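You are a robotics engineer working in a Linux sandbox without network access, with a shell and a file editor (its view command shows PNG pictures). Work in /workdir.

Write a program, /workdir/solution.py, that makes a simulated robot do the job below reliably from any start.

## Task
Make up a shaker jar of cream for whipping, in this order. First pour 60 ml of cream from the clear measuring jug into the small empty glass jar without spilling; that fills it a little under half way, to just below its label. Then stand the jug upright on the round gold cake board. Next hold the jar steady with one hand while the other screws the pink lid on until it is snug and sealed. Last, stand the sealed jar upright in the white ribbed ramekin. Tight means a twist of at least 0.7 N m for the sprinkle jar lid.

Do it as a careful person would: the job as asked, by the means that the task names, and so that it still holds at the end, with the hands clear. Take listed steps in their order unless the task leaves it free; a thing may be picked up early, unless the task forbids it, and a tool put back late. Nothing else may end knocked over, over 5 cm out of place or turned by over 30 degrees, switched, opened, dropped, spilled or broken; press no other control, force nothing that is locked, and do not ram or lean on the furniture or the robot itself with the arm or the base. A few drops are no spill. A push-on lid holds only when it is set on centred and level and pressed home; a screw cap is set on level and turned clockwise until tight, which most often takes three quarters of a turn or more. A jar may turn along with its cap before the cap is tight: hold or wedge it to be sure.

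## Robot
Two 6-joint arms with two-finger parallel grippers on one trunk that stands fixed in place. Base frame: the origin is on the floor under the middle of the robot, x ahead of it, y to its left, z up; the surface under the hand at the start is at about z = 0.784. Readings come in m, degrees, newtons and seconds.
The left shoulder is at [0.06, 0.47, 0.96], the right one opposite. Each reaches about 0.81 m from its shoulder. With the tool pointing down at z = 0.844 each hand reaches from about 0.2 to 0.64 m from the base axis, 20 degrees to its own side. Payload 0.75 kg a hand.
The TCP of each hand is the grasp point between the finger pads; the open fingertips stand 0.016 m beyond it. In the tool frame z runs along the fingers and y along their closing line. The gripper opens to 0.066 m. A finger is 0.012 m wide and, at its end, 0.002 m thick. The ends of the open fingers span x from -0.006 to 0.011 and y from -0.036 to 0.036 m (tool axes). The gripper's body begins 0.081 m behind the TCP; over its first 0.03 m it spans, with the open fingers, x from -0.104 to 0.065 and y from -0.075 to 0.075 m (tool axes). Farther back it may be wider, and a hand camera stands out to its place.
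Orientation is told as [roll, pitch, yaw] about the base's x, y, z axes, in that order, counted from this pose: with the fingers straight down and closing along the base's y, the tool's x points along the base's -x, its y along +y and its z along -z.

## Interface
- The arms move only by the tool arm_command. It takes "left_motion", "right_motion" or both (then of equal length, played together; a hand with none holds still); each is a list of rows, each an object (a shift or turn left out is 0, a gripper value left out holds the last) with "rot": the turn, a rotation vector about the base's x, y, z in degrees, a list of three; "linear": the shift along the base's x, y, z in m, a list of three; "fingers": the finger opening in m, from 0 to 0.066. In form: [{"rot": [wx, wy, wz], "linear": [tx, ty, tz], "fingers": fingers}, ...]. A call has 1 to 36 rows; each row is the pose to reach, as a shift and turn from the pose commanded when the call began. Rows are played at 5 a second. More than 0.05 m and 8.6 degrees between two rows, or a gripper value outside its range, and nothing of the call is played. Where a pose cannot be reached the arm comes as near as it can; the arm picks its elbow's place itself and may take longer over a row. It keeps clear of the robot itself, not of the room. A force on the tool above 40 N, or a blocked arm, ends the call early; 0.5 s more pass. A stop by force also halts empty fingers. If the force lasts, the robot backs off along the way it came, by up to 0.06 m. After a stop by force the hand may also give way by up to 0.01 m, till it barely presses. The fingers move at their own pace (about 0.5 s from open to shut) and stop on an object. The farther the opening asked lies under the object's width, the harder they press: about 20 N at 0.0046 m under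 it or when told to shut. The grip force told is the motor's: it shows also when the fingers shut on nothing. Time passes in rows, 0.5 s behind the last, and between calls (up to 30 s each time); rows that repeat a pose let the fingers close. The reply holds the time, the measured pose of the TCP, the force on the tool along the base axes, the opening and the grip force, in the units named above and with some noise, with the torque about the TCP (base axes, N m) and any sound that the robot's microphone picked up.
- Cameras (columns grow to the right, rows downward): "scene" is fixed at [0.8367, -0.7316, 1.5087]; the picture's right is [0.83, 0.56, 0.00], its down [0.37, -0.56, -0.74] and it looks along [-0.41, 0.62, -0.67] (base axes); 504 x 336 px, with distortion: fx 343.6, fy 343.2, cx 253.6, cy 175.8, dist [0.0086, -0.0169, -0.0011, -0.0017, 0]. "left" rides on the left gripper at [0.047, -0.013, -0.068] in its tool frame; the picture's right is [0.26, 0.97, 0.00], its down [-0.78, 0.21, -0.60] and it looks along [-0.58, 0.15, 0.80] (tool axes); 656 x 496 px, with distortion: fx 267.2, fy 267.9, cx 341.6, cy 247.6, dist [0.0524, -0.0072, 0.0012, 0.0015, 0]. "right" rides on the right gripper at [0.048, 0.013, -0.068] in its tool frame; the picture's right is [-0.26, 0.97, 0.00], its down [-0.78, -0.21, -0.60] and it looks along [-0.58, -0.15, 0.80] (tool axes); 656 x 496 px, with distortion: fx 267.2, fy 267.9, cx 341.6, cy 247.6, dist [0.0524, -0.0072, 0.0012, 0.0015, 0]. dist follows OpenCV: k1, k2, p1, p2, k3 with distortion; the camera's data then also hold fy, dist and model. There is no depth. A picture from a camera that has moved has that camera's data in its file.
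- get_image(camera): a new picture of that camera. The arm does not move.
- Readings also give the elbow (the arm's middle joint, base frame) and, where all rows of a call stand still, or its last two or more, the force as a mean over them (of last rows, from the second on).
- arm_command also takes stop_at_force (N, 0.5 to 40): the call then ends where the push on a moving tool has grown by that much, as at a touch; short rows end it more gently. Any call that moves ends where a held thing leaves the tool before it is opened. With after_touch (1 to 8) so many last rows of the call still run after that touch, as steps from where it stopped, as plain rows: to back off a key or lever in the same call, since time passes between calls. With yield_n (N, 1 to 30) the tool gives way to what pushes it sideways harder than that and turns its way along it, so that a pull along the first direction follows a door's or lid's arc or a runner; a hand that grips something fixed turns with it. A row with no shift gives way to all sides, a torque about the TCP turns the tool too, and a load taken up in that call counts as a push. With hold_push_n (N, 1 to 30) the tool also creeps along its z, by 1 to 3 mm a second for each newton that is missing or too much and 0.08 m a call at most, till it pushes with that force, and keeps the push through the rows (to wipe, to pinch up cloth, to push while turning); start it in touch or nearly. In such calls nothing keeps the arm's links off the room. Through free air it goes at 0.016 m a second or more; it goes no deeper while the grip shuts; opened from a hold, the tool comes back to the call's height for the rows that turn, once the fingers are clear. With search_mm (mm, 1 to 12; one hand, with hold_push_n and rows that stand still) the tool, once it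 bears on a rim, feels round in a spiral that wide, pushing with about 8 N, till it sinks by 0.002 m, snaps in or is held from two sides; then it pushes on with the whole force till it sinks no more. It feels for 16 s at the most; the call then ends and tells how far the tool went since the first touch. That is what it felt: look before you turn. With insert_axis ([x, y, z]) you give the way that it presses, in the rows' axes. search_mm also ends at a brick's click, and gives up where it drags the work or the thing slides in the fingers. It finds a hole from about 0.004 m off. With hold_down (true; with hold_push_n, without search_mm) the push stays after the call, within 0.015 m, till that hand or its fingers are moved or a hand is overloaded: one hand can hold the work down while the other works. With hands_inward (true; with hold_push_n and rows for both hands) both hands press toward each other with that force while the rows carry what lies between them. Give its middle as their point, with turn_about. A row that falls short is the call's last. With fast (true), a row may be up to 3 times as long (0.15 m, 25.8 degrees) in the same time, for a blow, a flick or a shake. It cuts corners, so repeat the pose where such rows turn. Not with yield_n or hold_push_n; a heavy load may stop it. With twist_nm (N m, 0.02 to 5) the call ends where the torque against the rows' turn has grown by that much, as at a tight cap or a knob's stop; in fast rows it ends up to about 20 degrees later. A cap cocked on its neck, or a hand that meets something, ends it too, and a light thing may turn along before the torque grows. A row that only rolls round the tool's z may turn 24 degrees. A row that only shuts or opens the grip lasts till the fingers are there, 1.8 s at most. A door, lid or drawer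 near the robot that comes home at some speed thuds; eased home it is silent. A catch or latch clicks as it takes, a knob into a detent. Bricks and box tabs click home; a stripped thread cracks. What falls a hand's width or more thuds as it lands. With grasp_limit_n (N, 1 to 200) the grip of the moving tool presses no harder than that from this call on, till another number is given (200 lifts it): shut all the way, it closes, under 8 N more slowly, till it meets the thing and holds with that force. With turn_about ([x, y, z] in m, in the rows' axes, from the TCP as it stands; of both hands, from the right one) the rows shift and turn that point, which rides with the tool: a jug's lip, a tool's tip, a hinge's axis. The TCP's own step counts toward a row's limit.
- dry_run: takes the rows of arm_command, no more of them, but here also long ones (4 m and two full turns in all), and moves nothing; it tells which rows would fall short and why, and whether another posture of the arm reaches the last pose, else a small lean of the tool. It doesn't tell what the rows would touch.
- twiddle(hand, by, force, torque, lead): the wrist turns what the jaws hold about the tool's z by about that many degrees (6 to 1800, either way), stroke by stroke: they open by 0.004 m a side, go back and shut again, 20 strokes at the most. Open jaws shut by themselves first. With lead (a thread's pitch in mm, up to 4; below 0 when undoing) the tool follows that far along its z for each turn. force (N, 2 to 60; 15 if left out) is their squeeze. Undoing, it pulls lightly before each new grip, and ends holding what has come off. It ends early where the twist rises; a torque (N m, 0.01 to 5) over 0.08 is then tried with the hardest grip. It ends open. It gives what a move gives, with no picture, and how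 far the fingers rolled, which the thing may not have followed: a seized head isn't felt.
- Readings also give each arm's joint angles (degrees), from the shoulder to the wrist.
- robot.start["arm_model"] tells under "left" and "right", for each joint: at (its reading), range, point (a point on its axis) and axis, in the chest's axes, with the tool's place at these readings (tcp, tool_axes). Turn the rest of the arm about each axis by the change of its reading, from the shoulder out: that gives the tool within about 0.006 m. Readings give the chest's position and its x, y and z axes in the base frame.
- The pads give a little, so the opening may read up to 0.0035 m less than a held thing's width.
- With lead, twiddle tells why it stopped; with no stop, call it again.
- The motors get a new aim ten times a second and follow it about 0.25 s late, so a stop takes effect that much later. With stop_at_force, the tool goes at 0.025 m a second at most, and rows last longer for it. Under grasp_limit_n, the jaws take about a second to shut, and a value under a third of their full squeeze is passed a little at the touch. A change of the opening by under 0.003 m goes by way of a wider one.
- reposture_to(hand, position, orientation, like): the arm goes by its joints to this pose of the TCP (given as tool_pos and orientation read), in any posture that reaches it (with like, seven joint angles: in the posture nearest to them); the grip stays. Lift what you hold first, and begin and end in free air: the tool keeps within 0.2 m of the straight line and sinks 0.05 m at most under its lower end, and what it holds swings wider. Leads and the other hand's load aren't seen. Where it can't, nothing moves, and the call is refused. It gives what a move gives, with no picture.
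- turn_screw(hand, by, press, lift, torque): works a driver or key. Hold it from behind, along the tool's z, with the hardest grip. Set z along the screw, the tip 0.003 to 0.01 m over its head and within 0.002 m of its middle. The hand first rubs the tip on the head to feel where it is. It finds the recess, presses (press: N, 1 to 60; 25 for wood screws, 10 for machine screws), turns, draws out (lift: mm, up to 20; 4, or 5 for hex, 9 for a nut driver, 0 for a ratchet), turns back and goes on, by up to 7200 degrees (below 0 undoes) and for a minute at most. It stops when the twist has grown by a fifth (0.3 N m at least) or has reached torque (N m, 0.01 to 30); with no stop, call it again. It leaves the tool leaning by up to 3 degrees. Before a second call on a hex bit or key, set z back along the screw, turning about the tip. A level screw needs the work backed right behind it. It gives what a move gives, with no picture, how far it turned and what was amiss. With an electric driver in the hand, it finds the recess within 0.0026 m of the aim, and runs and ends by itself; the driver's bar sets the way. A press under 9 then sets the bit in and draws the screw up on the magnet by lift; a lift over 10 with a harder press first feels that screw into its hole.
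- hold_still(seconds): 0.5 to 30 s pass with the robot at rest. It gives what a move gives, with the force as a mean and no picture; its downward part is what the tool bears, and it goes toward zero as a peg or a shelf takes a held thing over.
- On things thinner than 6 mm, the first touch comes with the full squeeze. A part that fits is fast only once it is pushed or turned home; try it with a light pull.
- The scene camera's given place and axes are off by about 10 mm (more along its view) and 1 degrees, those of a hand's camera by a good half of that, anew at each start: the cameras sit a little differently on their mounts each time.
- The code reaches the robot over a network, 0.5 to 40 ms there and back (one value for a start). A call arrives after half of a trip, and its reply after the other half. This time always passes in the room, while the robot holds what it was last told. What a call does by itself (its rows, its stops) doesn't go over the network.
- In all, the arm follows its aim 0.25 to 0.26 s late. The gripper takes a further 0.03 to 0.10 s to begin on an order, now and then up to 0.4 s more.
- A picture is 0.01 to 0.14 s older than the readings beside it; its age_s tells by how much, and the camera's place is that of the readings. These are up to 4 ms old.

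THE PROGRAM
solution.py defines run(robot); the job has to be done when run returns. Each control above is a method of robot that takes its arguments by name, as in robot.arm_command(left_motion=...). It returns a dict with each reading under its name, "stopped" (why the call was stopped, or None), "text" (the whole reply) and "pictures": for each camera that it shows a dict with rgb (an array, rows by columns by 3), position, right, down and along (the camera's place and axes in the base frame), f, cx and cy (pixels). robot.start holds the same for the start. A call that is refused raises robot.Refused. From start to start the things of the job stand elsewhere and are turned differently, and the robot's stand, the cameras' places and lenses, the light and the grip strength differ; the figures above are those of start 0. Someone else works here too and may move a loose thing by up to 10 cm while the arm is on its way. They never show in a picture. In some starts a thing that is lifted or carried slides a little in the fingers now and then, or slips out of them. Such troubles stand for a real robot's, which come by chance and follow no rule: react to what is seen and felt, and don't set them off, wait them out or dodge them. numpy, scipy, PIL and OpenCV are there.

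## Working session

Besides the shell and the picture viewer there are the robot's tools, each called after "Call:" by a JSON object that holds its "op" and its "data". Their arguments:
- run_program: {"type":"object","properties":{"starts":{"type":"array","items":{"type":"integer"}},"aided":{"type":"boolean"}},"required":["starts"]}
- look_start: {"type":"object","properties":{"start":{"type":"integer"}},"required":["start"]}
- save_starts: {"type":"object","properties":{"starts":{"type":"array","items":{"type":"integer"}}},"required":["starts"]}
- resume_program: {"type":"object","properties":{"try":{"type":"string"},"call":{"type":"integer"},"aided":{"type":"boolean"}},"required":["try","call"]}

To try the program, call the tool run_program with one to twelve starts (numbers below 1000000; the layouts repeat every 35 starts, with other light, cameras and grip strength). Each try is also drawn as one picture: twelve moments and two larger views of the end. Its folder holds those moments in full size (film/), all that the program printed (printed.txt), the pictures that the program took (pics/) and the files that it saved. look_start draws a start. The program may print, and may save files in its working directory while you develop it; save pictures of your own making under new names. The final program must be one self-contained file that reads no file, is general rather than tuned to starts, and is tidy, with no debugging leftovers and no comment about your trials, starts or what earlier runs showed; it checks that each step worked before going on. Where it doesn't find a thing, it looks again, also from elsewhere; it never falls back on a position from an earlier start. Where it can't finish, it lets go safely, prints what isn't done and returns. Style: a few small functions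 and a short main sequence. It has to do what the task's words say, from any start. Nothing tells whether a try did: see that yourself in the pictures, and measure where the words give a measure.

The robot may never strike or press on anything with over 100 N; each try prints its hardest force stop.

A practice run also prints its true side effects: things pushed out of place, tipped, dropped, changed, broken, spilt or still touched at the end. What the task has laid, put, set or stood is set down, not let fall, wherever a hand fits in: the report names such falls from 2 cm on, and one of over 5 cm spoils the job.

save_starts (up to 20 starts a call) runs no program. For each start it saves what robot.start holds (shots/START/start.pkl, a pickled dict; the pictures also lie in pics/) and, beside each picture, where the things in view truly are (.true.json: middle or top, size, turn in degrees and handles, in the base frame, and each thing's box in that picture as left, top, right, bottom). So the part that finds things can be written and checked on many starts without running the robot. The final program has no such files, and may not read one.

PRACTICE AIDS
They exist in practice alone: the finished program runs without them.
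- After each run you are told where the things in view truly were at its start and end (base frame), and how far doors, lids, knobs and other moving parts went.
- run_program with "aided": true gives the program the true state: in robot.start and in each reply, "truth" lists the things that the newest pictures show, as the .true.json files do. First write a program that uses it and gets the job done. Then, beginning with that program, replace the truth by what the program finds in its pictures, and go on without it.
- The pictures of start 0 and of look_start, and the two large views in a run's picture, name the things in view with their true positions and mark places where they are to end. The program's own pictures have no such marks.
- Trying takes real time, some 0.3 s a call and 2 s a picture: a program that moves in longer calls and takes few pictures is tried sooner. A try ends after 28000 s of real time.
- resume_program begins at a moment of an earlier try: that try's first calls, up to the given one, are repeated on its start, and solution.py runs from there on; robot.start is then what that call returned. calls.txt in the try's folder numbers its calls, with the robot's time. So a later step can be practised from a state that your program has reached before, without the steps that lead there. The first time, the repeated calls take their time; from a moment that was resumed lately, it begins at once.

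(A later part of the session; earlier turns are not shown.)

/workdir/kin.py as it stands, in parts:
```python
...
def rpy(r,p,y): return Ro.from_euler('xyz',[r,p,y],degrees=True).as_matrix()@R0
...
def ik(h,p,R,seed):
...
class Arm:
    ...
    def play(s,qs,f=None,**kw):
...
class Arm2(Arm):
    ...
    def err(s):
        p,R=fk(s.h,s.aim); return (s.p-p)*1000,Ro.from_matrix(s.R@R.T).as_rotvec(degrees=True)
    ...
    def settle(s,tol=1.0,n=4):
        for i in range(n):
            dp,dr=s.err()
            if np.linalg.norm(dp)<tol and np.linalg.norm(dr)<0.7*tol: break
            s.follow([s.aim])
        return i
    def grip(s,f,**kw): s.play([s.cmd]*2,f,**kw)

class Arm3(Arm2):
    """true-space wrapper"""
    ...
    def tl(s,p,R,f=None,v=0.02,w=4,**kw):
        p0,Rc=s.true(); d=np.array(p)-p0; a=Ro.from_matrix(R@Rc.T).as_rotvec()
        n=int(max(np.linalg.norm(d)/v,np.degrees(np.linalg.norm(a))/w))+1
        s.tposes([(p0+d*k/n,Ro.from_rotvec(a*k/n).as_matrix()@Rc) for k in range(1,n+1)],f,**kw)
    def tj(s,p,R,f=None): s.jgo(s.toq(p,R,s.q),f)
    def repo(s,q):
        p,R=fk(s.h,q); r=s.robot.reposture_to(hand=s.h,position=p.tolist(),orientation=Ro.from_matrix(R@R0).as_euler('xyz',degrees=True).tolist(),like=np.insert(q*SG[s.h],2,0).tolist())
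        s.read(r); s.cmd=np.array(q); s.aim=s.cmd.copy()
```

```bash
cd /workdir && ls -la && cat kin.py && cat dev.py
```

```text
total 88
drwxr-xr-x  8 agent agent 4096 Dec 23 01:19 .
drwxr-xr-x 22 root  root  4096 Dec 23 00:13 ..
drwxr-xr-x  2 agent agent 4096 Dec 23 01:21 __pycache__
-rw-r--r--  1 agent agent 2039 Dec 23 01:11 ba.py
-rw-r--r--  1 agent agent 3132 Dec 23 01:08 dev.py
-rw-r--r--  1 agent agent 1577 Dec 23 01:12 kfit.py
-rw-r--r--  1 agent agent  931 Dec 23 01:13 kfit2.py
-rw-r--r--  1 agent agent 6072 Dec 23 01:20 kin.py
-rw-r--r--  1 agent agent  887 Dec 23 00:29 lay.py
-rw-r--r--  1 agent agent  609 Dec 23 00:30 mont.py
drwxr-xr-x  2 agent agent 4096 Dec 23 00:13 pics
-rw-r--r--  1 agent agent 2639 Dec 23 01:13 pnp.py
-rw-r--r--  1 agent agent 2276 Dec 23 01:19 rect.py
drwxr-xr-x 12 agent agent 4096 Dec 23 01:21 runs
drwxr-xr-x 42 agent agent 4096 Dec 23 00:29 shots
-rw-r--r--  1 agent agent 1458 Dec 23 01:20 solution.py
drwxr-xr-x  3 agent agent 4096 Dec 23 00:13 start0
-rw-r--r--  1 agent agent 1141 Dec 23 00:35 t1.py
-rw-r--r--  1 agent agent  475 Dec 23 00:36 t2.py
-rw-r--r--  1 agent agent  357 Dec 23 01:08 t3.py
drwxr-xr-x  2 agent agent 4096 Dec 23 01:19 tmp
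import numpy as np
from scipy.spatial.transform import Rotation as Ro
R0=np.diag([-1.,1,-1])
def rpy(r,p,y): return Ro.from_euler('xyz',[r,p,y],degrees=True).as_matrix()@R0
def rot(ax,d): return Ro.from_euler(ax,d,degrees=True).as_matrix()
L1,L2,L3,BEND=0.30585,0.300,0.1997,11.227
RT=np.array([[0,0,1.],[0,1,0],[-1,0,0]])
SH={'left':np.array([0.06,0.47,0.96]),'right':np.array([0.06,-0.47,0.96])}
SG={'left':np.array([-1,1,1,-1,1,-1]),'right':np.ones(6)}
def fk(h,q):
    a,b=np.radians(q[1]+BEND),np.radians(q[1]+q[2])
    Z=rot('z',q[0])
    w=SH[h]+Z@np.array([L1*np.sin(a)+L2*np.sin(b),0,L1*np.cos(a)+L2*np.cos(b)])
    R=Z@rot('y',q[1]+q[2]-90)@rot('XYX',q[3:6])@RT
    return w+L3*R[:,2],R
def ik(h,p,R,seed):
    w=np.array(p)-L3*R[:,2]-SH[h]; d=np.linalg.norm(w)
    if d>L1+L2-1e-4: return None
    q1=np.degrees(np.arctan2(w[1],w[0])); g=np.arctan2(np.hypot(w[0],w[1]),w[2])
    a=np.degrees(g-np.arccos((L1*L1+d*d-L2*L2)/(2*L1*d))); b=np.degrees(g+np.arccos((L2*L2+d*d-L1*L1)/(2*L2*d)))
    M=(rot('z',q1)@rot('y',b-90)).T@R@RT.T
    q4=np.degrees(np.arctan2(M[1,0],-M[2,0])) if np.hypot(M[1,0],M[2,0])>1e-6 else seed[3]
    q4=seed[3]+(q4-seed[3]+90)%180-90
    N=rot('x',-q4)@M
    q5=np.degrees(np.arctan2(-N[2,0],N[0,0])); q6=np.degrees(np.arctan2(-N[1,2],N[1,1]))
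    return np.array([q1,a-BEND,b-a+BEND,q4,q5,q6])
class Arm:
    def __init__(s,robot,h):
        s.robot,s.h=robot,h; s.read(robot.start); s.cmd=s.q.copy()
    def read(s,r):
        s.r=r;h=s.h
        s.p=np.array(r[h+'_tool_pos']); s.R=rpy(*r[h+'_orientation']); s.qr=np.delete(r[h+'_joint angles'],2)*SG[h]
        q=ik(h,s.p,s.R,s.qr); s.q=q if q is not None and np.abs(q-s.qr).max()<0.3 else s.qr
        s.gap=r[h+'_finger_gap']; s.F=np.array(r[h+'_force']); s.T=np.array(r[h+'_wrist_torque'])
    def play(s,qs,f=None,**kw):
        for i in range(0,len(qs),36):
            p0,Rc=fk(s.h,s.cmd); rows=[]
            for q in qs[i:i+36]:
                p,R=fk(s.h,q); row={'linear':(p-p0).tolist(),'rot':Ro.from_matrix(R@Rc.T).as_rotvec(degrees=True).tolist()}
                if f is not None: row['fingers']=f
                rows.append(row)
            r=s.robot.arm_command(**{s.h+'_motion':rows},**kw); s.read(r); s.cmd=np.array(q,float)
            extra=[l for l in r['text'].split('\n') if not l.startswith(('left_','right_','chest','clock')) and 'joints allow' not in l]
            if extra or r['stopped']: print('   !!',r['stopped'],extra)
        return r
    def jmove(s,q,f=None,v=0.03,w=6,**kw):
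        q=np.array(q,float); P=[fk(s.h,s.cmd+(q-s.cmd)*t) for t in np.linspace(0,1,11)]
        n=int(10*max(max(np.linalg.norm(a[0]-b[0])/v,np.degrees(Ro.from_matrix(a[1]@b[1].T).magnitude())/w) for a,b in zip(P,P[1:])))+1
        return s.play([s.cmd+(q-s.cmd)*k/n for k in range(1,n+1)],f,**kw)
    def lmove(s,p,R,f=None,v=0.02,w=5,**kw):
        p0,Rc=fk(s.h,s.cmd); d=np.array(p)-p0; a=Ro.from_matrix(R@Rc.T).as_rotvec()
        n=int(max(np.linalg.norm(d)/v,np.degrees(np.linalg.norm(a))/w))+1; qs=[];q=s.cmd
        for k in range(1,n+1):
            q=ik(s.h,p0+d*k/n,Ro.from_rotvec(a*k/n).as_matrix()@Rc,q); qs.append(q)
        return s.play(qs,f,**kw)

DEAD=np.array([0.1,1.2,0.45,0.3,0.5,0.35])
class Arm2(Arm):
    def __init__(s,robot,h):
        super().__init__(robot,h); s.aim=s.q.copy(); s.mid=np.zeros(6); s.half=DEAD.copy()
        s.cmd=ik(h,s.p,rpy(0,0,0),s.q)
    def follow(s,qs,f=None,learn=True,**kw):
        path=np.array([s.q]+list(qs)); d=np.clip(np.diff(path,axis=0)/0.08,-1,1)
        rows=list(path[1:]+s.mid+s.half*d); rows+= [rows[-1],rows[-1],path[-1]+s.mid]
        s.play(rows,f,**kw); s.aim=path[-1]; e=s.aim-s.q
        if learn:
            w=np.abs(d[-1]); e=np.clip(e,-3,3)
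            if abs(s.q[4])<25: e[5]+=e[3]; e[3]=0
            s.mid+=0.75*e*w; s.half=np.clip(s.half+0.25*e*d[-1],0.5*DEAD,1.5*DEAD)
    def err(s):
        p,R=fk(s.h,s.aim); return (s.p-p)*1000,Ro.from_matrix(s.R@R.T).as_rotvec(degrees=True)
    def jgo(s,q,f=None,v=0.03,w=5,**kw):
        q=np.array(q,float); a=s.q; P=[fk(s.h,a+(q-a)*t) for t in np.linspace(0,1,11)]
        n=int(10*max(max(np.linalg.norm(a[0]-b[0])/v,np.degrees(Ro.from_matrix(a[1]@b[1].T).magnitude())/w) for a,b in zip(P,P[1:])))+1
        s.follow([a+(q-a)*k/n for k in range(1,n+1)],f,**kw)
    def poses(s,PR,f=None,**kw):
        qs=[];q=s.q
        for p,R in PR: q=ik(s.h,p,R,q); qs.append(q)
        s.follow(qs,f,**kw)
    def lgo(s,p,R,f=None,v=0.02,w=4,**kw):
        p0,Rc=s.p,s.R; d=np.array(p)-p0; a=Ro.from_matrix(R@Rc.T).as_rotvec()
        n=int(max(np.linalg.norm(d)/v,np.degrees(np.linalg.norm(a))/w))+1
        s.poses([(p0+d*k/n,Ro.from_rotvec(a*k/n).as_matrix()@Rc) for k in range(1,n+1)],f,**kw)
    def settle(s,tol=1.0,n=4):
        for i in range(n):
            dp,dr=s.err()
            if np.linalg.norm(dp)<tol and np.linalg.norm(dr)<0.7*tol: break
            s.follow([s.aim])
        return i
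    def grip(s,f,**kw): s.play([s.cmd]*2,f,**kw)

class Arm3(Arm2):
    """true-space wrapper"""
    def __init__(s,robot,h,cal):
        super().__init__(robot,h); s.off=cal[6:12]; s.shift=cal[12:15]/1000; s.mid=np.array([0,-1,-.35,0,0,0.])
    def toq(s,p,R,q): return ik(s.h,np.array(p)-s.shift,R,q+s.off)-s.off
    def true(s,q=None):
        p,R=fk(s.h,(s.q if q is None else q)+s.off); return p+s.shift,R
    def tposes(s,PR,f=None,**kw):
        qs=[];q=s.q
        for p,R in PR: q=s.toq(p,R,q); qs.append(q)
        s.follow(qs,f,**kw)
    def tl(s,p,R,f=None,v=0.02,w=4,**kw):
        p0,Rc=s.true(); d=np.array(p)-p0; a=Ro.from_matrix(R@Rc.T).as_rotvec()
        n=int(max(np.linalg.norm(d)/v,np.degrees(np.linalg.norm(a))/w))+1
        s.tposes([(p0+d*k/n,Ro.from_rotvec(a*k/n).as_matrix()@Rc) for k in range(1,n+1)],f,**kw)
    def tj(s,p,R,f=None): s.jgo(s.toq(p,R,s.q),f)
    def repo(s,q):
        p,R=fk(s.h,q); r=s.robot.reposture_to(hand=s.h,position=p.tolist(),orientation=Ro.from_matrix(R@R0).as_euler('xyz',degrees=True).tolist(),like=np.insert(q*SG[s.h],2,0).tolist())
        s.read(r); s.cmd=np.array(q); s.aim=s.cmd.copy()
import numpy as np, cv2, json, pickle
from scipy.spatial.transform import Rotation as Ro
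from scipy.optimize import least_squares
np.set_printoptions(suppress=True,linewidth=200,precision=4)
R0=np.diag([-1.,1,-1])
def rpy(r,p,y): return Ro.from_euler('xyz',[r,p,y],degrees=True).as_matrix()@R0
def rv(v): return Ro.from_rotvec(v).as_matrix()
def camR(p):
    M=np.array([p['right'],p['down'],p['along']]).T
    u,_,v=np.linalg.svd(M); return u@v
def proj(p,X,R=None,t=None):
    R=camR(p) if R is None else R; t=np.array(p['position']) if t is None else t
    c=(np.asarray(X)-t)@R
    x,y=c[...,0]/c[...,2],c[...,1]/c[...,2]; k1,k2,p1,p2,_=p['dist']; r=x*x+y*y; g=1+k1*r+k2*r*r
    return np.stack([p['f']*(x*g+2*p1*x*y+p2*(r+2*x*x))+p['cx'],p['fy']*(y*g+p1*(r+2*y*y)+2*p2*x*y)+p['cy']],-1)
def rays(p,uv):
    K=np.array([[p['f'],0,p['cx']],[0,p['fy'],p['cy']],[0,0,1]])
    n=cv2.undistortPointsIter(np.asarray(uv,float).reshape(-1,1,2),K,np.array(p['dist'],float),None,None,(3,30,1e-7)).reshape(-1,2)
    return np.c_[n,np.ones(len(n))]
def circ(c,r,z,n=90):
    a=np.linspace(0,2*np.pi,n,endpoint=False); return np.c_[c[0]+r*np.cos(a),c[1]+r*np.sin(a),np.full(n,z)]
def loadpic(f):
    p=json.load(open(f[:-4]+'.json')); p['rgb']=cv2.imread(f)[...,::-1].copy()
    for k in ('position','right','down','along','dist'): p[k]=np.array(p[k],float)
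    return p
def truth(s):
    th={}
    for c in ('left','right','scene'):
        for t in json.load(open(f'/workdir/shots/{s}/pics/000_{c}.true.json'))['things']: th[t['name']]=t
    return th
def start(s): return pickle.load(open(f'/workdir/shots/{s}/start.pkl','rb'))
def feats(rgb,blur=0.8):
    f=np.log(cv2.GaussianBlur(rgb.astype(np.float32),(0,0),blur)+8)
    L=f.mean(2); a=f[...,0]-f[...,1]; b=f[...,1]-f[...,2]
    m=(L>np.percentile(L,85)-0.25)
    return np.dstack([L-np.median(L[m]),a-np.median(a[m]),b-np.median(b[m])])
def samp(F,uv):
    uv=np.asarray(uv,np.float32); sh=uv.shape[:-1]; u=uv.reshape(-1,sh[-1],2)
    return cv2.remap(F,u[...,0],u[...,1],cv2.INTER_LINEAR,borderMode=cv2.BORDER_CONSTANT,borderValue=(np.nan,)*4).reshape(sh+F.shape[2:])
def showf(rgb):
    F=feats(rgb)
    g=lambda x:cv2.cvtColor(np.clip(128+x,0,255).astype(np.uint8),cv2.COLOR_GRAY2BGR)
    return np.hstack([g(F[...,0]*500),g(F[...,1]*1500),g(F[...,2]*1000)])
def feats(rgb,blur=0.7):
    f=cv2.GaussianBlur(rgb.astype(np.float32),(0,0),blur)
    L=f.mean(2); m=(L>0.75*np.percentile(L,88))&(f.max(2)<250)
    w=np.median((f[m]/L[m,None]),axis=0)*np.median(L[m]); f=f/w.astype(np.float32)
    return np.dstack([f.mean(2),f[...,0]-f[...,1],f[...,1]-f[...,2]])
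def hull(p,X,R,t):
    uv=proj(p,X,R,t).astype(np.float32); i=cv2.convexHull(uv,returnPoints=False)[:,0]
    u=uv[i]; d=np.roll(u,-1,0)-np.roll(u,1,0); n=np.c_[d[:,1],-d[:,0]]; n/=np.linalg.norm(n,axis=1)[:,None]
    n*=np.sign(((u-u.mean(0))*n).sum()); return X[i],u,n
def edges(G,u,n,k,ridge=False):
    s=np.arange(-k-1,k+1.01,0.25); v=samp(G,u[:,None]+n[:,None]*s[None,:,None])
    g=v[:,4:-4] if ridge else v[:,:-8]-v[:,8:]
    g=np.nan_to_num(g,nan=-9); i=g.argmax(1); o=s[4:-4][i]
    return u+n*o[:,None],g.max(1)
```

```bash
cd /workdir && cat solution.py && cat kfit2.py && cat pnp.py && ls runs
```

```text
import sys; sys.path.insert(0,'/workdir')
from kin import *
import pickle
np.set_printoptions(suppress=True,linewidth=200,precision=1)
def run(robot):
    cal=pickle.load(open('/workdir/tmp/cal_16.pkl','rb'))
    a=Arm3(robot,'right',cal['right']); l=Arm3(robot,'left',cal['left']); sys.stdout=open('o.txt','w',buffering=1)
    def th(n='measuring jug',r=None): return [t for t in (r or a.r)['truth'] if t['name']==n][0]
    def show(t): j=th(); print(t,a.r['clock'],*a.err(),'gap',a.gap,a.r['right_grip_force'],j['centre'],j['yaw'],'tilt',j['tilt'])
    robot.get_image(camera='scene'); a.repo(a.q)
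    for pitch,r,z in ((0,0.078,0.121),(0,0.078,0.130),(12,0.073,0.121),(22,0.072,0.121),(22,0.072,0.112),(22,0.075,0.13),(35,0.074,0.125)):
        j=th(); yaw=j['yaw']; u=np.array([np.cos(np.radians(yaw)),np.sin(np.radians(yaw)),0]); c=np.array(j['centre'])-0.0147*u
        p=c+u*r; p[2]=z+0.784; R=rpy(0,-pitch,yaw+180)
        a.tl(p+[0,0,.05],R,0.05); a.settle(2,2)
        a.tl(p,R,v=0.01); show('at'); a.settle(); show('settled')
        a.grip(0,grasp_limit_n=200); show(f'GRIP {pitch} {r} {z}')
        a.tl(p+[0,0,0.018],R,v=0.005); show('lift'); a.settle(2); show('settled'); print(a.mid,a.half)
        for F in (24,16,11,7,4):
            a.play([a.cmd]*8,0,grasp_limit_n=F); show(f'   F{F}')
            if th()['tilt']>7: break
        a.tl(p,R,v=0.005,learn=False); show('down')
        a.grip(0.05); show('open')
        a.tl(p+[0,0,.05],R)
from dev import *
from kin import fk,SG,ik
import sys
def campose(h,x,q,p):
    p0,Ra=fk(h,q); p1,Rb=fk(h,q+x[6:12]); Dq=Rb@Ra.T
    return Dq@camR(p)@rv(np.radians(x[:3])),p1+Dq@(p['position']-p0)+(Rb@x[3:6]+x[12:15])/1000
if __name__=='__main__':
 for run in sys.argv[1:]:
  th,out=pickle.load(open(f'tmp/pnp_{run}.pkl','rb')); cal={}
  for hh in('left','right'):
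    O=[o for o in out if o[0]==hh and np.abs(o[3][3:]).max()<0.04 and o[4]<0.5]
    pre=[(np.delete(r[h+'_joint angles'],2)*SG[h],p,[np.concatenate(a)[::2] for a in zip(*D)]) for h,r,p,x,_,D in O]
    f=lambda x:np.concatenate([((proj(p,X,*campose(hh,x,q,p))-e)*n).sum(1) for q,p,(X,e,n) in pre]+[x/np.r_[[.3]*3,[10]*3,[5]*6,[10]*3]])
    r=least_squares(f,np.zeros(15)); r=least_squares(f,r.x,loss='soft_l1',f_scale=.4); cal[hh]=r.x; print(run,hh,np.median(np.abs(r.fun)).round(2),r.x.round(1))
  pickle.dump(cal,open(f'tmp/cal_{run.split("start")[1]}.pkl','wb'))
from dev import *
import sys
def models(th,cr=(0.0485,0.0503,0.787,0.814),off=0.0147):
    j=th['measuring jug']; y=np.radians(j['yaw']); c=np.array(j['centre'][:2])-off*np.array([np.cos(y),np.sin(y)])
    B,Ld,J=[th[n]['centre'] for n in('cake board','sprinkle jar lid','sprinkle jar')]
    return [('board',np.r_[circ(B,.0842,.7862)],(0,0,1),0.08),('lid',np.r_[circ(Ld,.0218,.784,40),circ(Ld,.0216,.7975,40)],(0,1,0),0.04),
      ('cream',np.r_[circ(c,cr[0],cr[2],60),circ(c,cr[1],cr[3],60)],(0.1,0,1),0.015),('ring',circ(J,.0204,.8595,40),(0,1,0),0.08)]
def solve(p,piv,th,M=None,draw=None):
    F=feats(p['rgb']); M=M or models(th); dark=cv2.dilate((F[...,0]<0.38).astype(np.float32),np.ones((5,5)))
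    R_,t_=camR(p),p['position']
    def pose(x): D=rv(x[:3]); return D@R_,piv+D@(t_-piv)+x[3:]
    obs=[]
    for (nm,X,w,_),m in zip(M,((F[...,2]>0.2)&(F[...,1]>0.05),(F[...,1]>0.18)&(F[...,2]<-0.03))):
        m=cv2.morphologyEx(m.astype(np.uint8),cv2.MORPH_OPEN,np.ones((7,7)))
        n,lab,st,ce=cv2.connectedComponentsWithStats(m); c=proj(p,X).mean(0)
        if n<2: return None
        obs.append(ce[1+np.argmin(np.linalg.norm(ce[1:]-c,axis=1))])
    x=np.r_[least_squares(lambda x:np.concatenate([proj(p,M[i][1],*pose(np.r_[x,0,0,0])).mean(0)-obs[i] for i in(0,1)]+[x*10]),np.zeros(3)).x,0,0,0]
    for k in (10,6,3,2,2):
        D=[]
        for nm,X,w,thr in M:
            X,u,n=hull(p,X,*pose(x)); e,g=edges(F@np.array(w,np.float32),u,n,k,nm=='ring'); ok=(g>thr)&(samp(dark,e[None])[0]==0)
            D.append((X[ok],e[ok],n[ok]))
        X,e,n=[np.concatenate(a) for a in zip(*D)]
        r=least_squares(lambda x:np.r_[((proj(p,X,*pose(x))-e)*n).sum(1),x[3:]/0.03],x,loss='cauchy',f_scale=k/4); x=r.x
    if draw is not None:
        im=p['rgb'][...,::-1].copy()
        for u in proj(p,X,*pose(x)): im[int(np.clip(round(u[1]),0,495)),int(np.clip(round(u[0]),0,655))]=(255,0,0)
        draw.append(im)
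    return x,np.abs(r.fun).mean(),D
if __name__=='__main__':
  for run in sys.argv[1:]:
    s,log=pickle.load(open(f'runs/{run}/log.pkl','rb')); th={t['name']:t for t in s['truth']}; out=[];dr=[]
    for h,q,r,g in log:
        p=g['pictures'][h]; o=solve(p,np.array(r[h+'_tool_pos']),th,draw=dr)
        if o is None: continue
        pp={k:v for k,v in p.items() if k!='rgb'}; out.append((h,r,pp,*o))
        if len(out)%4==0: print(h,np.delete(r[h+'_joint angles'],2).round(0),np.degrees(o[0][:3]).round(1),(o[0][3:]*1000).round(1),o[1].round(2),[len(d[0]) for d in o[2]])
    pickle.dump((th,out),open(f'tmp/pnp_{run}.pkl','wb'))
    cv2.imwrite('tmp/a.png',np.vstack([np.hstack(dr[i:i+11:10]) for i in (0,50)]))
003_start0
004_start0
004_start1
005_start16
006_start16
007_start16
007_start22
007_start41
008_start16
009_start16
```

View /workdir/start0/pics/000_scene.png

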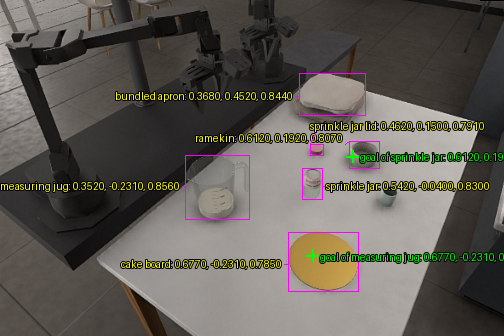

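View /workdir/start0/pics/000_right.png

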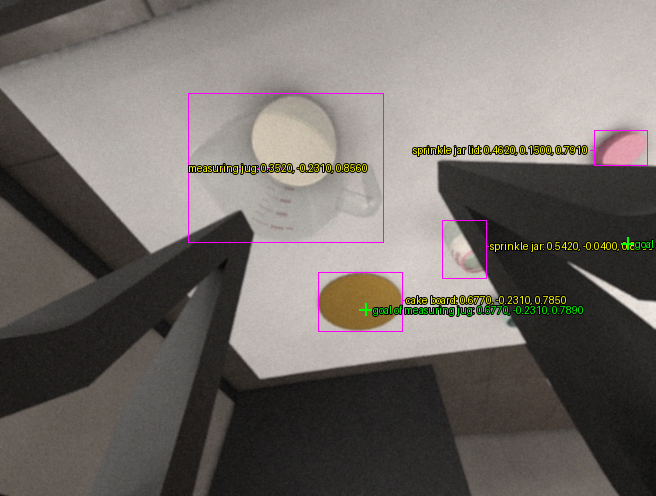

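```bash
cd /workdir && cat lay.py mont.py rect.py; python lay.py | head -50; ls runs/009_start16 runs/008_start16 runs/008_start16/pics | head -60; cat shots/16/pics/000_scene.true.json
```

```text
import pickle,json,glob,numpy as np,cv2,sys
ims=[]
for s in range(40):
    d=pickle.load(open(f'shots/{s}/start.pkl','rb'))
    th={}
    for c in ('left','right','scene'):
        for t in json.load(open(f'shots/{s}/pics/000_{c}.true.json'))['things']: th[t['name']]=t
    j=th['measuring jug']
    print(s,'jug',j['centre'][:2],j['yaw'],j['size'],j['foot_top_z'],'jar',th['sprinkle jar']['centre'][:2],'lid',th['sprinkle jar lid']['centre'][:2],'ram',th['ramekin']['centre'][:2],'board',th['cake board']['centre'][:2],'cam',d['pictures']['scene']['position'],[k for k in th if k not in ('measuring jug','sprinkle jar','sprinkle jar lid','ramekin','cake board')])
    ims.append(d['pictures']['scene']['rgb'])
print(set(i.shape for i in ims))
for k in range(3):
    rows=[np.hstack(ims[k*12+r*3:k*12+r*3+3]) for r in range(4)]
    cv2.imwrite(f'tmp/m{k}.png',np.vstack(rows)[...,::-1])
import sys,cv2,numpy as np
# usage: mont.py out cols scale files...
out,cols,sc=sys.argv[1],int(sys.argv[2]),float(sys.argv[3])
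ims=[cv2.imread(f) for f in sys.argv[4:]]
ims=[cv2.resize(i,None,fx=sc,fy=sc,interpolation=cv2.INTER_AREA if sc<1 else cv2.INTER_CUBIC) for i in ims]
H=max(i.shape[0] for i in ims);W=max(i.shape[1] for i in ims)
rows=(len(ims)+cols-1)//cols
M=np.zeros((rows*H,cols*W,3),np.uint8)
for k,i in enumerate(ims):
    r,c=divmod(k,cols); M[r*H:r*H+i.shape[0],c*W:c*W+i.shape[1]]=i
    cv2.putText(M,sys.argv[4+k].split('/')[-1][:-4],(c*W+3,r*H+12),0,0.4,(0,255,255),1)
cv2.imwrite(out,M)
from kfit2 import *
s,log=pickle.load(open('runs/008_start16/log.pkl','rb')); cal=pickle.load(open('tmp/cal_16.pkl','rb'))
def cam(i):
    h,_,r,g=log[i]; p=g['pictures'][h]; q=np.delete(r[h+'_joint angles'],2)*SG[h]; return (p,*campose(h,cal[h],q,p))
def tool(i,h):
    r=log[i][2]; q=np.delete(r[h+'_joint angles'],2)*SG[h]; p,R=fk(h,q+cal[h][6:12]); return p+cal[h][12:]/1000,R
def rect(i,o,u,v,ur,vr,sc=3.5,enh=True,step=10):
    p,R,t=cam(i); U,V=np.meshgrid(np.arange(ur[0],ur[1],1/sc),np.arange(vr[1],vr[0],-1/sc))
    uv=proj(p,np.array(o)+U[...,None]/1000*u+V[...,None]/1000*v,R,t).astype(np.float32)
    im=cv2.remap(p['rgb'][...,::-1].copy(),uv[...,0],uv[...,1],cv2.INTER_CUBIC).astype(np.float32)
    if enh: b=cv2.GaussianBlur(im,(0,0),15); im=b*0.5+64+(im-b)*4
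    im=np.clip(im,0,255).astype(np.uint8)
    for a in range(-300,300,step):
        for b in range(-300,300,step):
            x,y=int((a-ur[0])*sc),int((vr[1]-b)*sc); cv2.circle(im,(x,y),2 if a%50==0 and b%50==0 else 1,(255,0,0) if a and b else (0,0,255),-1)
        if a%20==0:
            cv2.putText(im,str(a),(int((a-ur[0])*sc)-8,10),0,.35,(0,255,255)); cv2.putText(im,str(a),(0,int((vr[1]-a)*sc)+3),0,.35,(0,255,255))
    return im
y=np.radians(-144); hd=np.array([np.cos(y),np.sin(y),0]); Z=np.array([0,0,1.]); sd=np.cross(Z,hd); J=np.array([.395,-.252,.784])-0.0147*hd
if __name__=='__main__':
    a=[rect(i,J+Z*.145,hd,sd,(-90,120),(-75,75)) for i in(0,1)]
    b=[rect(i,J,hd,Z,(-90,120),(-10,160)) for i in(5,7)]
    c=[rect(2,J+Z*.135,hd,sd,(-90,120),(-40,40)),rect(3,J+Z*.135,hd,sd,(-90,120),(-40,40))]
    cv2.imwrite('tmp/a.png',np.vstack([np.hstack(a),np.hstack(b),np.hstack(c)]))
    K=np.array([.424,-.007,.784])
    def side(i,K,ur,vr,sc,enh=False):
        d=K-cam(i)[2]; u=np.cross(d,Z); return rect(i,K,u/np.linalg.norm(u),Z,ur,vr,sc,enh)
    X,Y=np.eye(3)[:2]; Rm=np.array([.61,.111,.784])
    a=[side(17,K,(-50,50),(-15,105),5,True),rect(14,K+Z*.0755,X,Y,(-50,50),(-60,60),5,False),rect(22,Rm+Z*.046,X,Y,(-50,50),(-60,60),5,False)]
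    b=[]
    for i,ax in((10,0),(11,1)):
        p,R=tool(i,'right'); im=rect(i,p,R[:,ax],-R[:,2],(-125,125),(-30,240),3,False); b.append(np.clip(im*2.,0,255).astype(np.uint8))
    cv2.imwrite('tmp/b.png',np.vstack([np.hstack(a),np.hstack(b)]))
0 jug [0.352, -0.231] 57.0 [0.173, 0.12, 0.145] [0.784, 0.929] jar [0.542, -0.04] lid [0.462, 0.15] ram [0.612, 0.192] board [0.677, -0.231] cam [ 0.8367 -0.7316  1.5087] ['bundled apron']
1 jug [0.347, -0.243] 63.0 [0.173, 0.12, 0.145] [0.784, 0.929] jar [0.332, 0.043] lid [0.4, 0.056] ram [0.553, 0.003] board [0.631, -0.194] cam [ 0.9397 -0.6905  1.9468] ['bundled apron']
2 jug [0.282, -0.113] 98.0 [0.173, 0.12, 0.145] [0.784, 0.929] jar [0.23, 0.11] lid [0.311, 0.15] ram [0.414, 0.116] board [0.464, -0.157] cam [ 0.8206 -0.3581  1.5957] ['bundled apron', 'candle cup']
3 jug [0.371, -0.271] 22.0 [0.173, 0.12, 0.145] [0.784, 0.929] jar [0.268, 0.02] lid [0.4, 0.099] ram [0.532, 0.012] board [0.694, -0.139] cam [ 1.3123 -0.4844  1.7785] ['bundled apron']
4 jug [0.287, -0.356] -173.0 [0.173, 0.12, 0.145] [0.784, 0.929] jar [0.323, -0.03] lid [0.324, 0.05] ram [0.426, 0.001] board [0.523, -0.31] cam [ 0.7111 -0.779   1.5256] ['bundled apron', 'candle cup']
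5 jug [0.371, -0.16] 24.0 [0.173, 0.12, 0.145] [0.784, 0.929] jar [0.413, 0.04] lid [0.4, 0.182] ram [0.619, 0.219] board [0.614, -0.182] cam [ 0.8569 -0.3023  1.7438] ['bundled apron']
6 jug [0.292, -0.104] -8.0 [0.173, 0.12, 0.145] [0.784, 0.929] jar [0.336, 0.073] lid [0.4, 0.215] ram [0.558, 0.105] board [0.525, -0.127] cam [ 0.9357 -0.2334  1.608 ] ['bundled apron']
7 jug [0.28, -0.205] -76.0 [0.173, 0.12, 0.145] [0.784, 0.929] jar [0.281, 0.018] lid [0.285, 0.1] ram [0.383, 0.005] board [0.554, -0.195] cam [ 0.9821 -0.3258  1.562 ] ['bundled apron', 'candle cup']
8 jug [0.286, -0.151] -53.0 [0.173, 0.12, 0.145] [0.784, 0.929] jar [0.228, 0.027] lid [0.296, 0.15] ram [0.473, 0.068] board [0.499, -0.114] cam [ 0.7934 -0.3736  1.608 ] ['bundled apron', 'candle cup']
9 jug [0.371, -0.361] -88.0 [0.173, 0.12, 0.145] [0.784, 0.929] jar [0.449, -0.15] lid [0.4, -0.005] ram [0.569, 0.042] board [0.605, -0.369] cam [ 1.074  -0.4808  1.5782] []
10 jug [0.295, -0.352] 80.0 [0.173, 0.12, 0.145] [0.784, 0.929] jar [0.421, -0.123] lid [0.4, -0.011] ram [0.517, -0.051] board [0.679, -0.28] cam [ 0.9817 -0.2365  1.7131] ['bundled apron']
11 jug [0.267, -0.072] 8.0 [0.173, 0.12, 0.145] [0.784, 0.929] jar [0.308, 0.072] lid [0.4, 0.227] ram [0.587, 0.204] board [0.598, -0.096] cam [ 1.0253 -0.0704  1.5772] ['bundled apron']
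12 jug [0.286, -0.301] -126.0 [0.173, 0.12, 0.145] [0.784, 0.929] jar [0.447, -0.155] lid [0.4, -0.025] ram [0.56, 0.025] board [0.574, -0.336] cam [ 0.8773 -0.2621  1.736 ] ['bundled apron']
13 jug [0.31, -0.177] 46.0 [0.173, 0.12, 0.145] [0.784, 0.929] jar [0.267, 0.002] lid [0.4, 0.115] ram [0.607, 0.156] board [0.595, -0.225] cam [ 0.9294 -0.2886  1.6974] []
14 jug [0.292, -0.193] -149.0 [0.173, 0.12, 0.145] [0.784, 0.929] jar [0.315, 0.157] lid [0.4, 0.168] ram [0.635, 0.164] board [0.638, -0.114] cam [ 0.892  -0.1637  1.7086] []
15 jug [0.354, -0.254] -53.0 [0.173, 0.12, 0.145] [0.784, 0.929] jar [0.284, -0.061] lid [0.388, 0.05] ram [0.551, -0.043] board [0.619, -0.325] cam [ 0.7211 -0.8247  1.5848] ['bundled apron']
16 jug [0.395, -0.252] -144.0 [0.173, 0.12, 0.145] [0.784, 0.929] jar [0.424, -0.007] lid [0.4, 0.105] ram [0.61, 0.111] board [0.647, -0.226] cam [ 0.9034 -0.4401  1.6557] ['bundled apron']
17 jug [0.45, -0.189] 85.0 [0.173, 0.12, 0.145] [0.784, 0.929] jar [0.359, 0.085] lid [0.495, 0.1] ram [0.602, 0.02] board [0.699, -0.303] cam [ 0.7645 -0.6246  1.7429] ['bundled apron']
18 jug [0.373, -0.188] 180.0 [0.173, 0.12, 0.145] [0.784, 0.929] jar [0.397, -0.031] lid [0.4, 0.097] ram [0.635, 0.102] board [0.645, -0.133] cam [0.8599 0.3347 1.6447] ['bundled apron']
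19 jug [0.374, -0.25] 158.0 [0.173, 0.12, 0.145] [0.784, 0.929] jar [0.294, 0.056] lid [0.449, 0.15] ram [0.428, 0.065] board [0.612, -0.205] cam [ 0.7198 -0.5707  1.6872] ['bundled apron']
20 jug [0.335, -0.21] 92.0 [0.173, 0.12, 0.145] [0.784, 0.929] jar [0.299, -0.026] lid [0.34, 0.05] ram [0.54, -0.037] board [0.545, -0.238] cam [0.7291 0.3032 1.6239] ['bundled apron', 'candle cup']
21 jug [0.413, -0.315] -67.0 [0.173, 0.12, 0.145] [0.784, 0.929] jar [0.517, -0.084] lid [0.4, 0.015] ram [0.56, 0.046] board [0.668, -0.322] cam [1.0007 0.0384 1.7066] ['bundled apron']
22 jug [0.296, -0.251] 5.0 [0.173, 0.12, 0.145] [0.784, 0.929] jar [0.282, -0.059] lid [0.32, 0.05] ram [0.488, -0.021] board [0.582, -0.248] cam [ 0.8591 -0.4145  1.6888] ['bundled apron', 'candle cup']
23 jug [0.354, -0.095] 108.0 [0.173, 0.12, 0.145] [0.784, 0.929] jar [0.558, 0.058] lid [0.45, 0.119] ram [0.611, 0.194] board [0.665, -0.108] cam [ 0.275  -0.9806  1.703 ] ['bundled apron']
24 jug [0.421, -0.248] 10.0 [0.173, 0.12, 0.145] [0.784, 0.929] jar [0.612, 0.057] lid [0.539, 0.1] ram [0.616, -0.05] board [0.713, -0.28] cam [1.0116 0.2489 1.6373] ['bundled apron']
25 jug [0.277, -0.134] -67.0 [0.173, 0.12, 0.145] [0.784, 0.929] jar [0.34, 0.16] lid [0.4, 0.168] ram [0.553, 0.098] board [0.603, -0.21] cam [ 0.8194 -0.6023  1.6126] ['bundled apron']
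26 jug [0.278, -0.197] 84.0 [0.173, 0.12, 0.145] [0.784, 0.929] jar [0.366, 0.02] lid [0.331, 0.1] ram [0.53, 0.107] board [0.471, -0.153] cam [0.9526 0.0038 1.5345] ['bundled apron', 'candle cup']
27 jug [0.4, -0.224] -24.0 [0.173, 0.12, 0.145] [0.784, 0.929] jar [0.322, 0.076] lid [0.438, 0.1] ram [0.604, 0.156] board [0.695, -0.175] cam [ 0.2998 -0.7368  1.6185] ['bundled apron']
28 jug [0.276, -0.286] -20.0 [0.173, 0.12, 0.145] [0.784, 0.929] jar [0.52, -0.098] lid [0.4, 0.029] ram [0.543, 0.031] board [0.671, -0.303] cam [ 0.9979 -0.8329  1.9347] []
29 jug [0.495, -0.234] -67.0 [0.173, 0.12, 0.145] [0.784, 0.929] jar [0.443, 0.11] lid [0.534, 0.1] ram [0.599, -0.017] board [0.716, -0.262] cam [0.5778 0.496  1.6594] ['bundled apron']
30 jug [0.327, -0.157] -150.0 [0.173, 0.12, 0.145] [0.784, 0.929] jar [0.369, 0.047] lid [0.45, 0.198] ram [0.511, 0.102] board [0.636, -0.152] cam [0.7134 0.451  1.7035] ['bundled apron']
31 jug [0.289, -0.267] -68.0 [0.173, 0.12, 0.145] [0.784, 0.929] jar [0.269, -0.061] lid [0.314, 0.05] ram [0.485, 0.025] board [0.524, -0.226] cam [ 0.9167 -0.1769  1.6169] ['bundled apron', 'candle cup']
32 jug [0.341, -0.347] 114.0 [0.173, 0.12, 0.145] [0.784, 0.929] jar [0.374, -0.068] lid [0.4, -0.001] ram [0.54, -0.103] board [0.615, -0.348] cam [ 0.7319 -0.7694  1.5812] ['bundled apron']
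33 jug [0.421, -0.215] -122.0 [0.173, 0.12, 0.145] [0.784, 0.929] jar [0.237, -0.105] lid [0.4, 0.038] ram [0.491, 0.104] board [0.653, -0.256] cam [1.1126 0.1601 1.5652] []
34 jug [0.365, -0.117] 169.0 [0.173, 0.12, 0.145] [0.784, 0.929] jar [0.394, 0.028] lid [0.4, 0.139] ram [0.562, 0.16] board [0.625, -0.228] cam [1.1554 0.0171 1.5123] ['bundled apron']
35 jug [0.352, -0.231] 57.0 [0.173, 0.12, 0.145] [0.784, 0.929] jar [0.542, -0.04] lid [0.462, 0.15] ram [0.612, 0.192] board [0.677, -0.231] cam [ 1.0835 -0.4142  1.5839] []
36 jug [0.347, -0.243] 63.0 [0.173, 0.12, 0.145] [0.784, 0.929] jar [0.332, 0.043] lid [0.4, 0.056] ram [0.553, 0.003] board [0.631, -0.194] cam [ 1.0534 -0.9635  2.2042] ['bundled apron']
37 jug [0.282, -0.113] 98.0 [0.173, 0.12, 0.145] [0.784, 0.929] jar [0.23, 0.11] lid [0.311, 0.15] ram [0.414, 0.116] board [0.464, -0.157] cam [0.8398 0.0775 1.6497] ['bundled apron', 'candle cup']
38 jug [0.371, -0.271] 22.0 [0.173, 0.12, 0.145] [0.784, 0.929] jar [0.268, 0.02] lid [0.4, 0.099] ram [0.532, 0.012] board [0.694, -0.139] cam [ 0.9334 -0.1294  1.7299] []
39 jug [0.287, -0.356] -173.0 [0.173, 0.12, 0.145] [0.784, 0.929] jar [0.323, -0.03] lid [0.324, 0.05] ram [0.426, 0.001] board [0.523, -0.31] cam [ 0.747  -0.5416  1.6949] ['bundled apron', 'candle cup']
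{(336, 504, 3)}
runs/008_start16:
calls.txt
film
film.png
log.pkl
o.txt
pics
printed.txt
solution.py

runs/008_start16/pics:
000_left.json
000_left.png
000_right.json
000_right.png
000_scene.json
000_scene.png
005_right.json
005_right.png
008_right.json
008_right.png
012_right.json
012_right.png
016_right.json
016_right.png
019_right.json
019_right.png
023_right.json
023_right.png
026_right.json
026_right.png
030_right.json
030_right.png
035_right.json
035_right.png
038_right.json
038_right.png
045_left.json
045_left.png
049_left.json
049_left.png
054_left.json
054_left.png
059_left.json
059_left.png
063_left.json
063_left.png
067_left.json
067_left.png
070_left.json
070_left.png
074_left.json
074_left.png
078_left.json
078_left.png
082_left.json
082_left.png
085_left.json
085_left.png
089_left.json
{"time_s": 0.0, "things": [{"name": "measuring jug", "centre": [0.395, -0.252, 0.856], "size": [0.173, 0.12, 0.145], "yaw": -144.0, "tilt": 0, "foot_top_z": [0.784, 0.929], "handles": [[0.33, -0.299, 0.863]], "box": [163, 168, 219, 224]}, {"name": "sprinkle jar", "centre": [0.424, -0.007, 0.83], "size": [0.052, 0.052, 0.093], "yaw": -62.0, "tilt": 0, "foot_top_z": [0.784, 0.877], "box": [254, 157, 269, 182]}, {"name": "cake board", "centre": [0.647, -0.226, 0.785], "size": [0.17, 0.17, 0.003], "yaw": 84.0, "tilt": 0, "foot_top_z": [0.784, 0.786], "box": [223, 236, 282, 293]}, {"name": "ramekin", "centre": [0.61, 0.111, 0.807], "size": [0.09, 0.088, 0.046], "yaw": -103.0, "tilt": 0, "foot_top_z": [0.784, 0.83], "box": [311, 175, 340, 204]}, {"name": "sprinkle jar lid", "centre": [0.4, 0.105, 0.791], "size": [0.044, 0.044, 0.015], "yaw": -90.0, "tilt": 0, "foot_top_z": [0.784, 0.799], "box": [274, 149, 287, 161]}, {"name": "bundled apron", "centre": [0.368, 0.452, 0.844], "size":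 [0.274, 0.232, 0.045], "yaw": -82.0, "tilt": 2, "foot_top_z": [0.81, 0.877], "box": [307, 76, 379, 129]}]}
```

```bash
cd /workdir && cat > solution.py <<'E'
import sys; sys.path.insert(0,'/workdir')
from kin import *
import pickle
np.set_printoptions(suppress=True,linewidth=200,precision=1)
def run(robot):
    cal=pickle.load(open('/workdir/tmp/cal_16.pkl','rb'))
    a=Arm3(robot,'right',cal['right']); l=Arm3(robot,'left',cal['left']); sys.stdout=open('o.txt','w',buffering=1)
    def th(n='measuring jug',r=None): return [t for t in (r or a.r)['truth'] if t['name']==n][0]
    def show(t): j=th(); print(t,a.r['clock'],*a.err(),'gap',a.gap,a.r['right_grip_force'],j['centre'],j['yaw'],'tilt',j['tilt'],j['foot_top_z'])
    robot.get_image(camera='scene'); a.repo(a.q)
    first=True
    for e,d,z in ((45,0.0,0.07),(45,0.015,0.07),(25,0.0,0.085),(25,0.015,0.085),(25,0.025,0.085),(5,0.015,0.095)):
        j=th(); yaw=j['yaw']; u=np.array([np.cos(np.radians(yaw)),np.sin(np.radians(yaw)),0]); c=np.array(j['centre'])-0.0147*u
        R=rpy(0,e-90,yaw-90); p=c+u*0.096; p[2]=z+0.784; p+=d*R[:,2]
        back=p-R[:,2]*0.07
        if first: a.tj(back+[0,0,.1],R,0.032); first=False
        a.tl(back,R,0.032); a.settle(2,2); print(a.q)
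        a.tl(p,R,v=0.01); show('at'); a.settle(); show('settled')
        a.grip(0,grasp_limit_n=200); show(f'GRIP {e} {d} {z}'); robot.get_image(camera='right')
        a.tl(p+[0,0,0.03],R,v=0.005); show('lift'); a.settle(2); show('settled'); print(a.mid,a.half);robot.get_image(camera='right')
        for F in (16,11,7,4):
            a.play([a.cmd]*8,0,grasp_limit_n=F); show(f'   F{F}')
            if th()['foot_top_z'][0]<0.786: break
        a.tl(p,R,v=0.005,learn=False); show('down')
        a.grip(0.032); show('open')
        a.tl(back,R)
E
python - <<'E'
from kin import *
np.set_printoptions(suppress=True,linewidth=200,precision=1)
yaw=-144;u=np.array([np.cos(np.radians(yaw)),np.sin(np.radians(yaw)),0]); c=np.array([.395,-.252,0])-0.0147*u
for e in(45,25,5):
  for s in(-90,90):
    R=rpy(0,e-90,yaw+s); p=c+u*.096+[0,0,.86]
    print(e,s,ik('right',p,R,[0,0,90,0,90,0]),ik('right',p-.07*R[:,2],R,[0,0,90,0,90,0]))
E
```

```text
45 -90 [   9.    19.3  118.6   41.5   72.  -141. ] [   2.4   16.4  110.5   36.3   83.6 -137.9]
45 90 [ 56.8  17.1 122.4 -45.5  68.  139.1] [ 64.2  13.2 115.5 -39.3  79.5 135.6]
25 -90 [   3.6   30.3  114.3   50.1   86.3 -150.7] [  -3.8   30.5  105.    44.4   96.  -147.3]
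25 90 [ 62.8  28.1 119.2 -54.7  82.3 150.8] [ 71.2  27.3 111.3 -47.8  91.6 147.3]
5 -90 [   1.4   42.2  109.9   56.6  100.9 -156.9] [  -6.3   45.5   99.    51.   108.5 -153.1]
5 90 [ 65.3  40.3 115.1 -61.1  97.1 158.5] [ 74.   42.8 105.9 -54.1 104.1 155. ]
```

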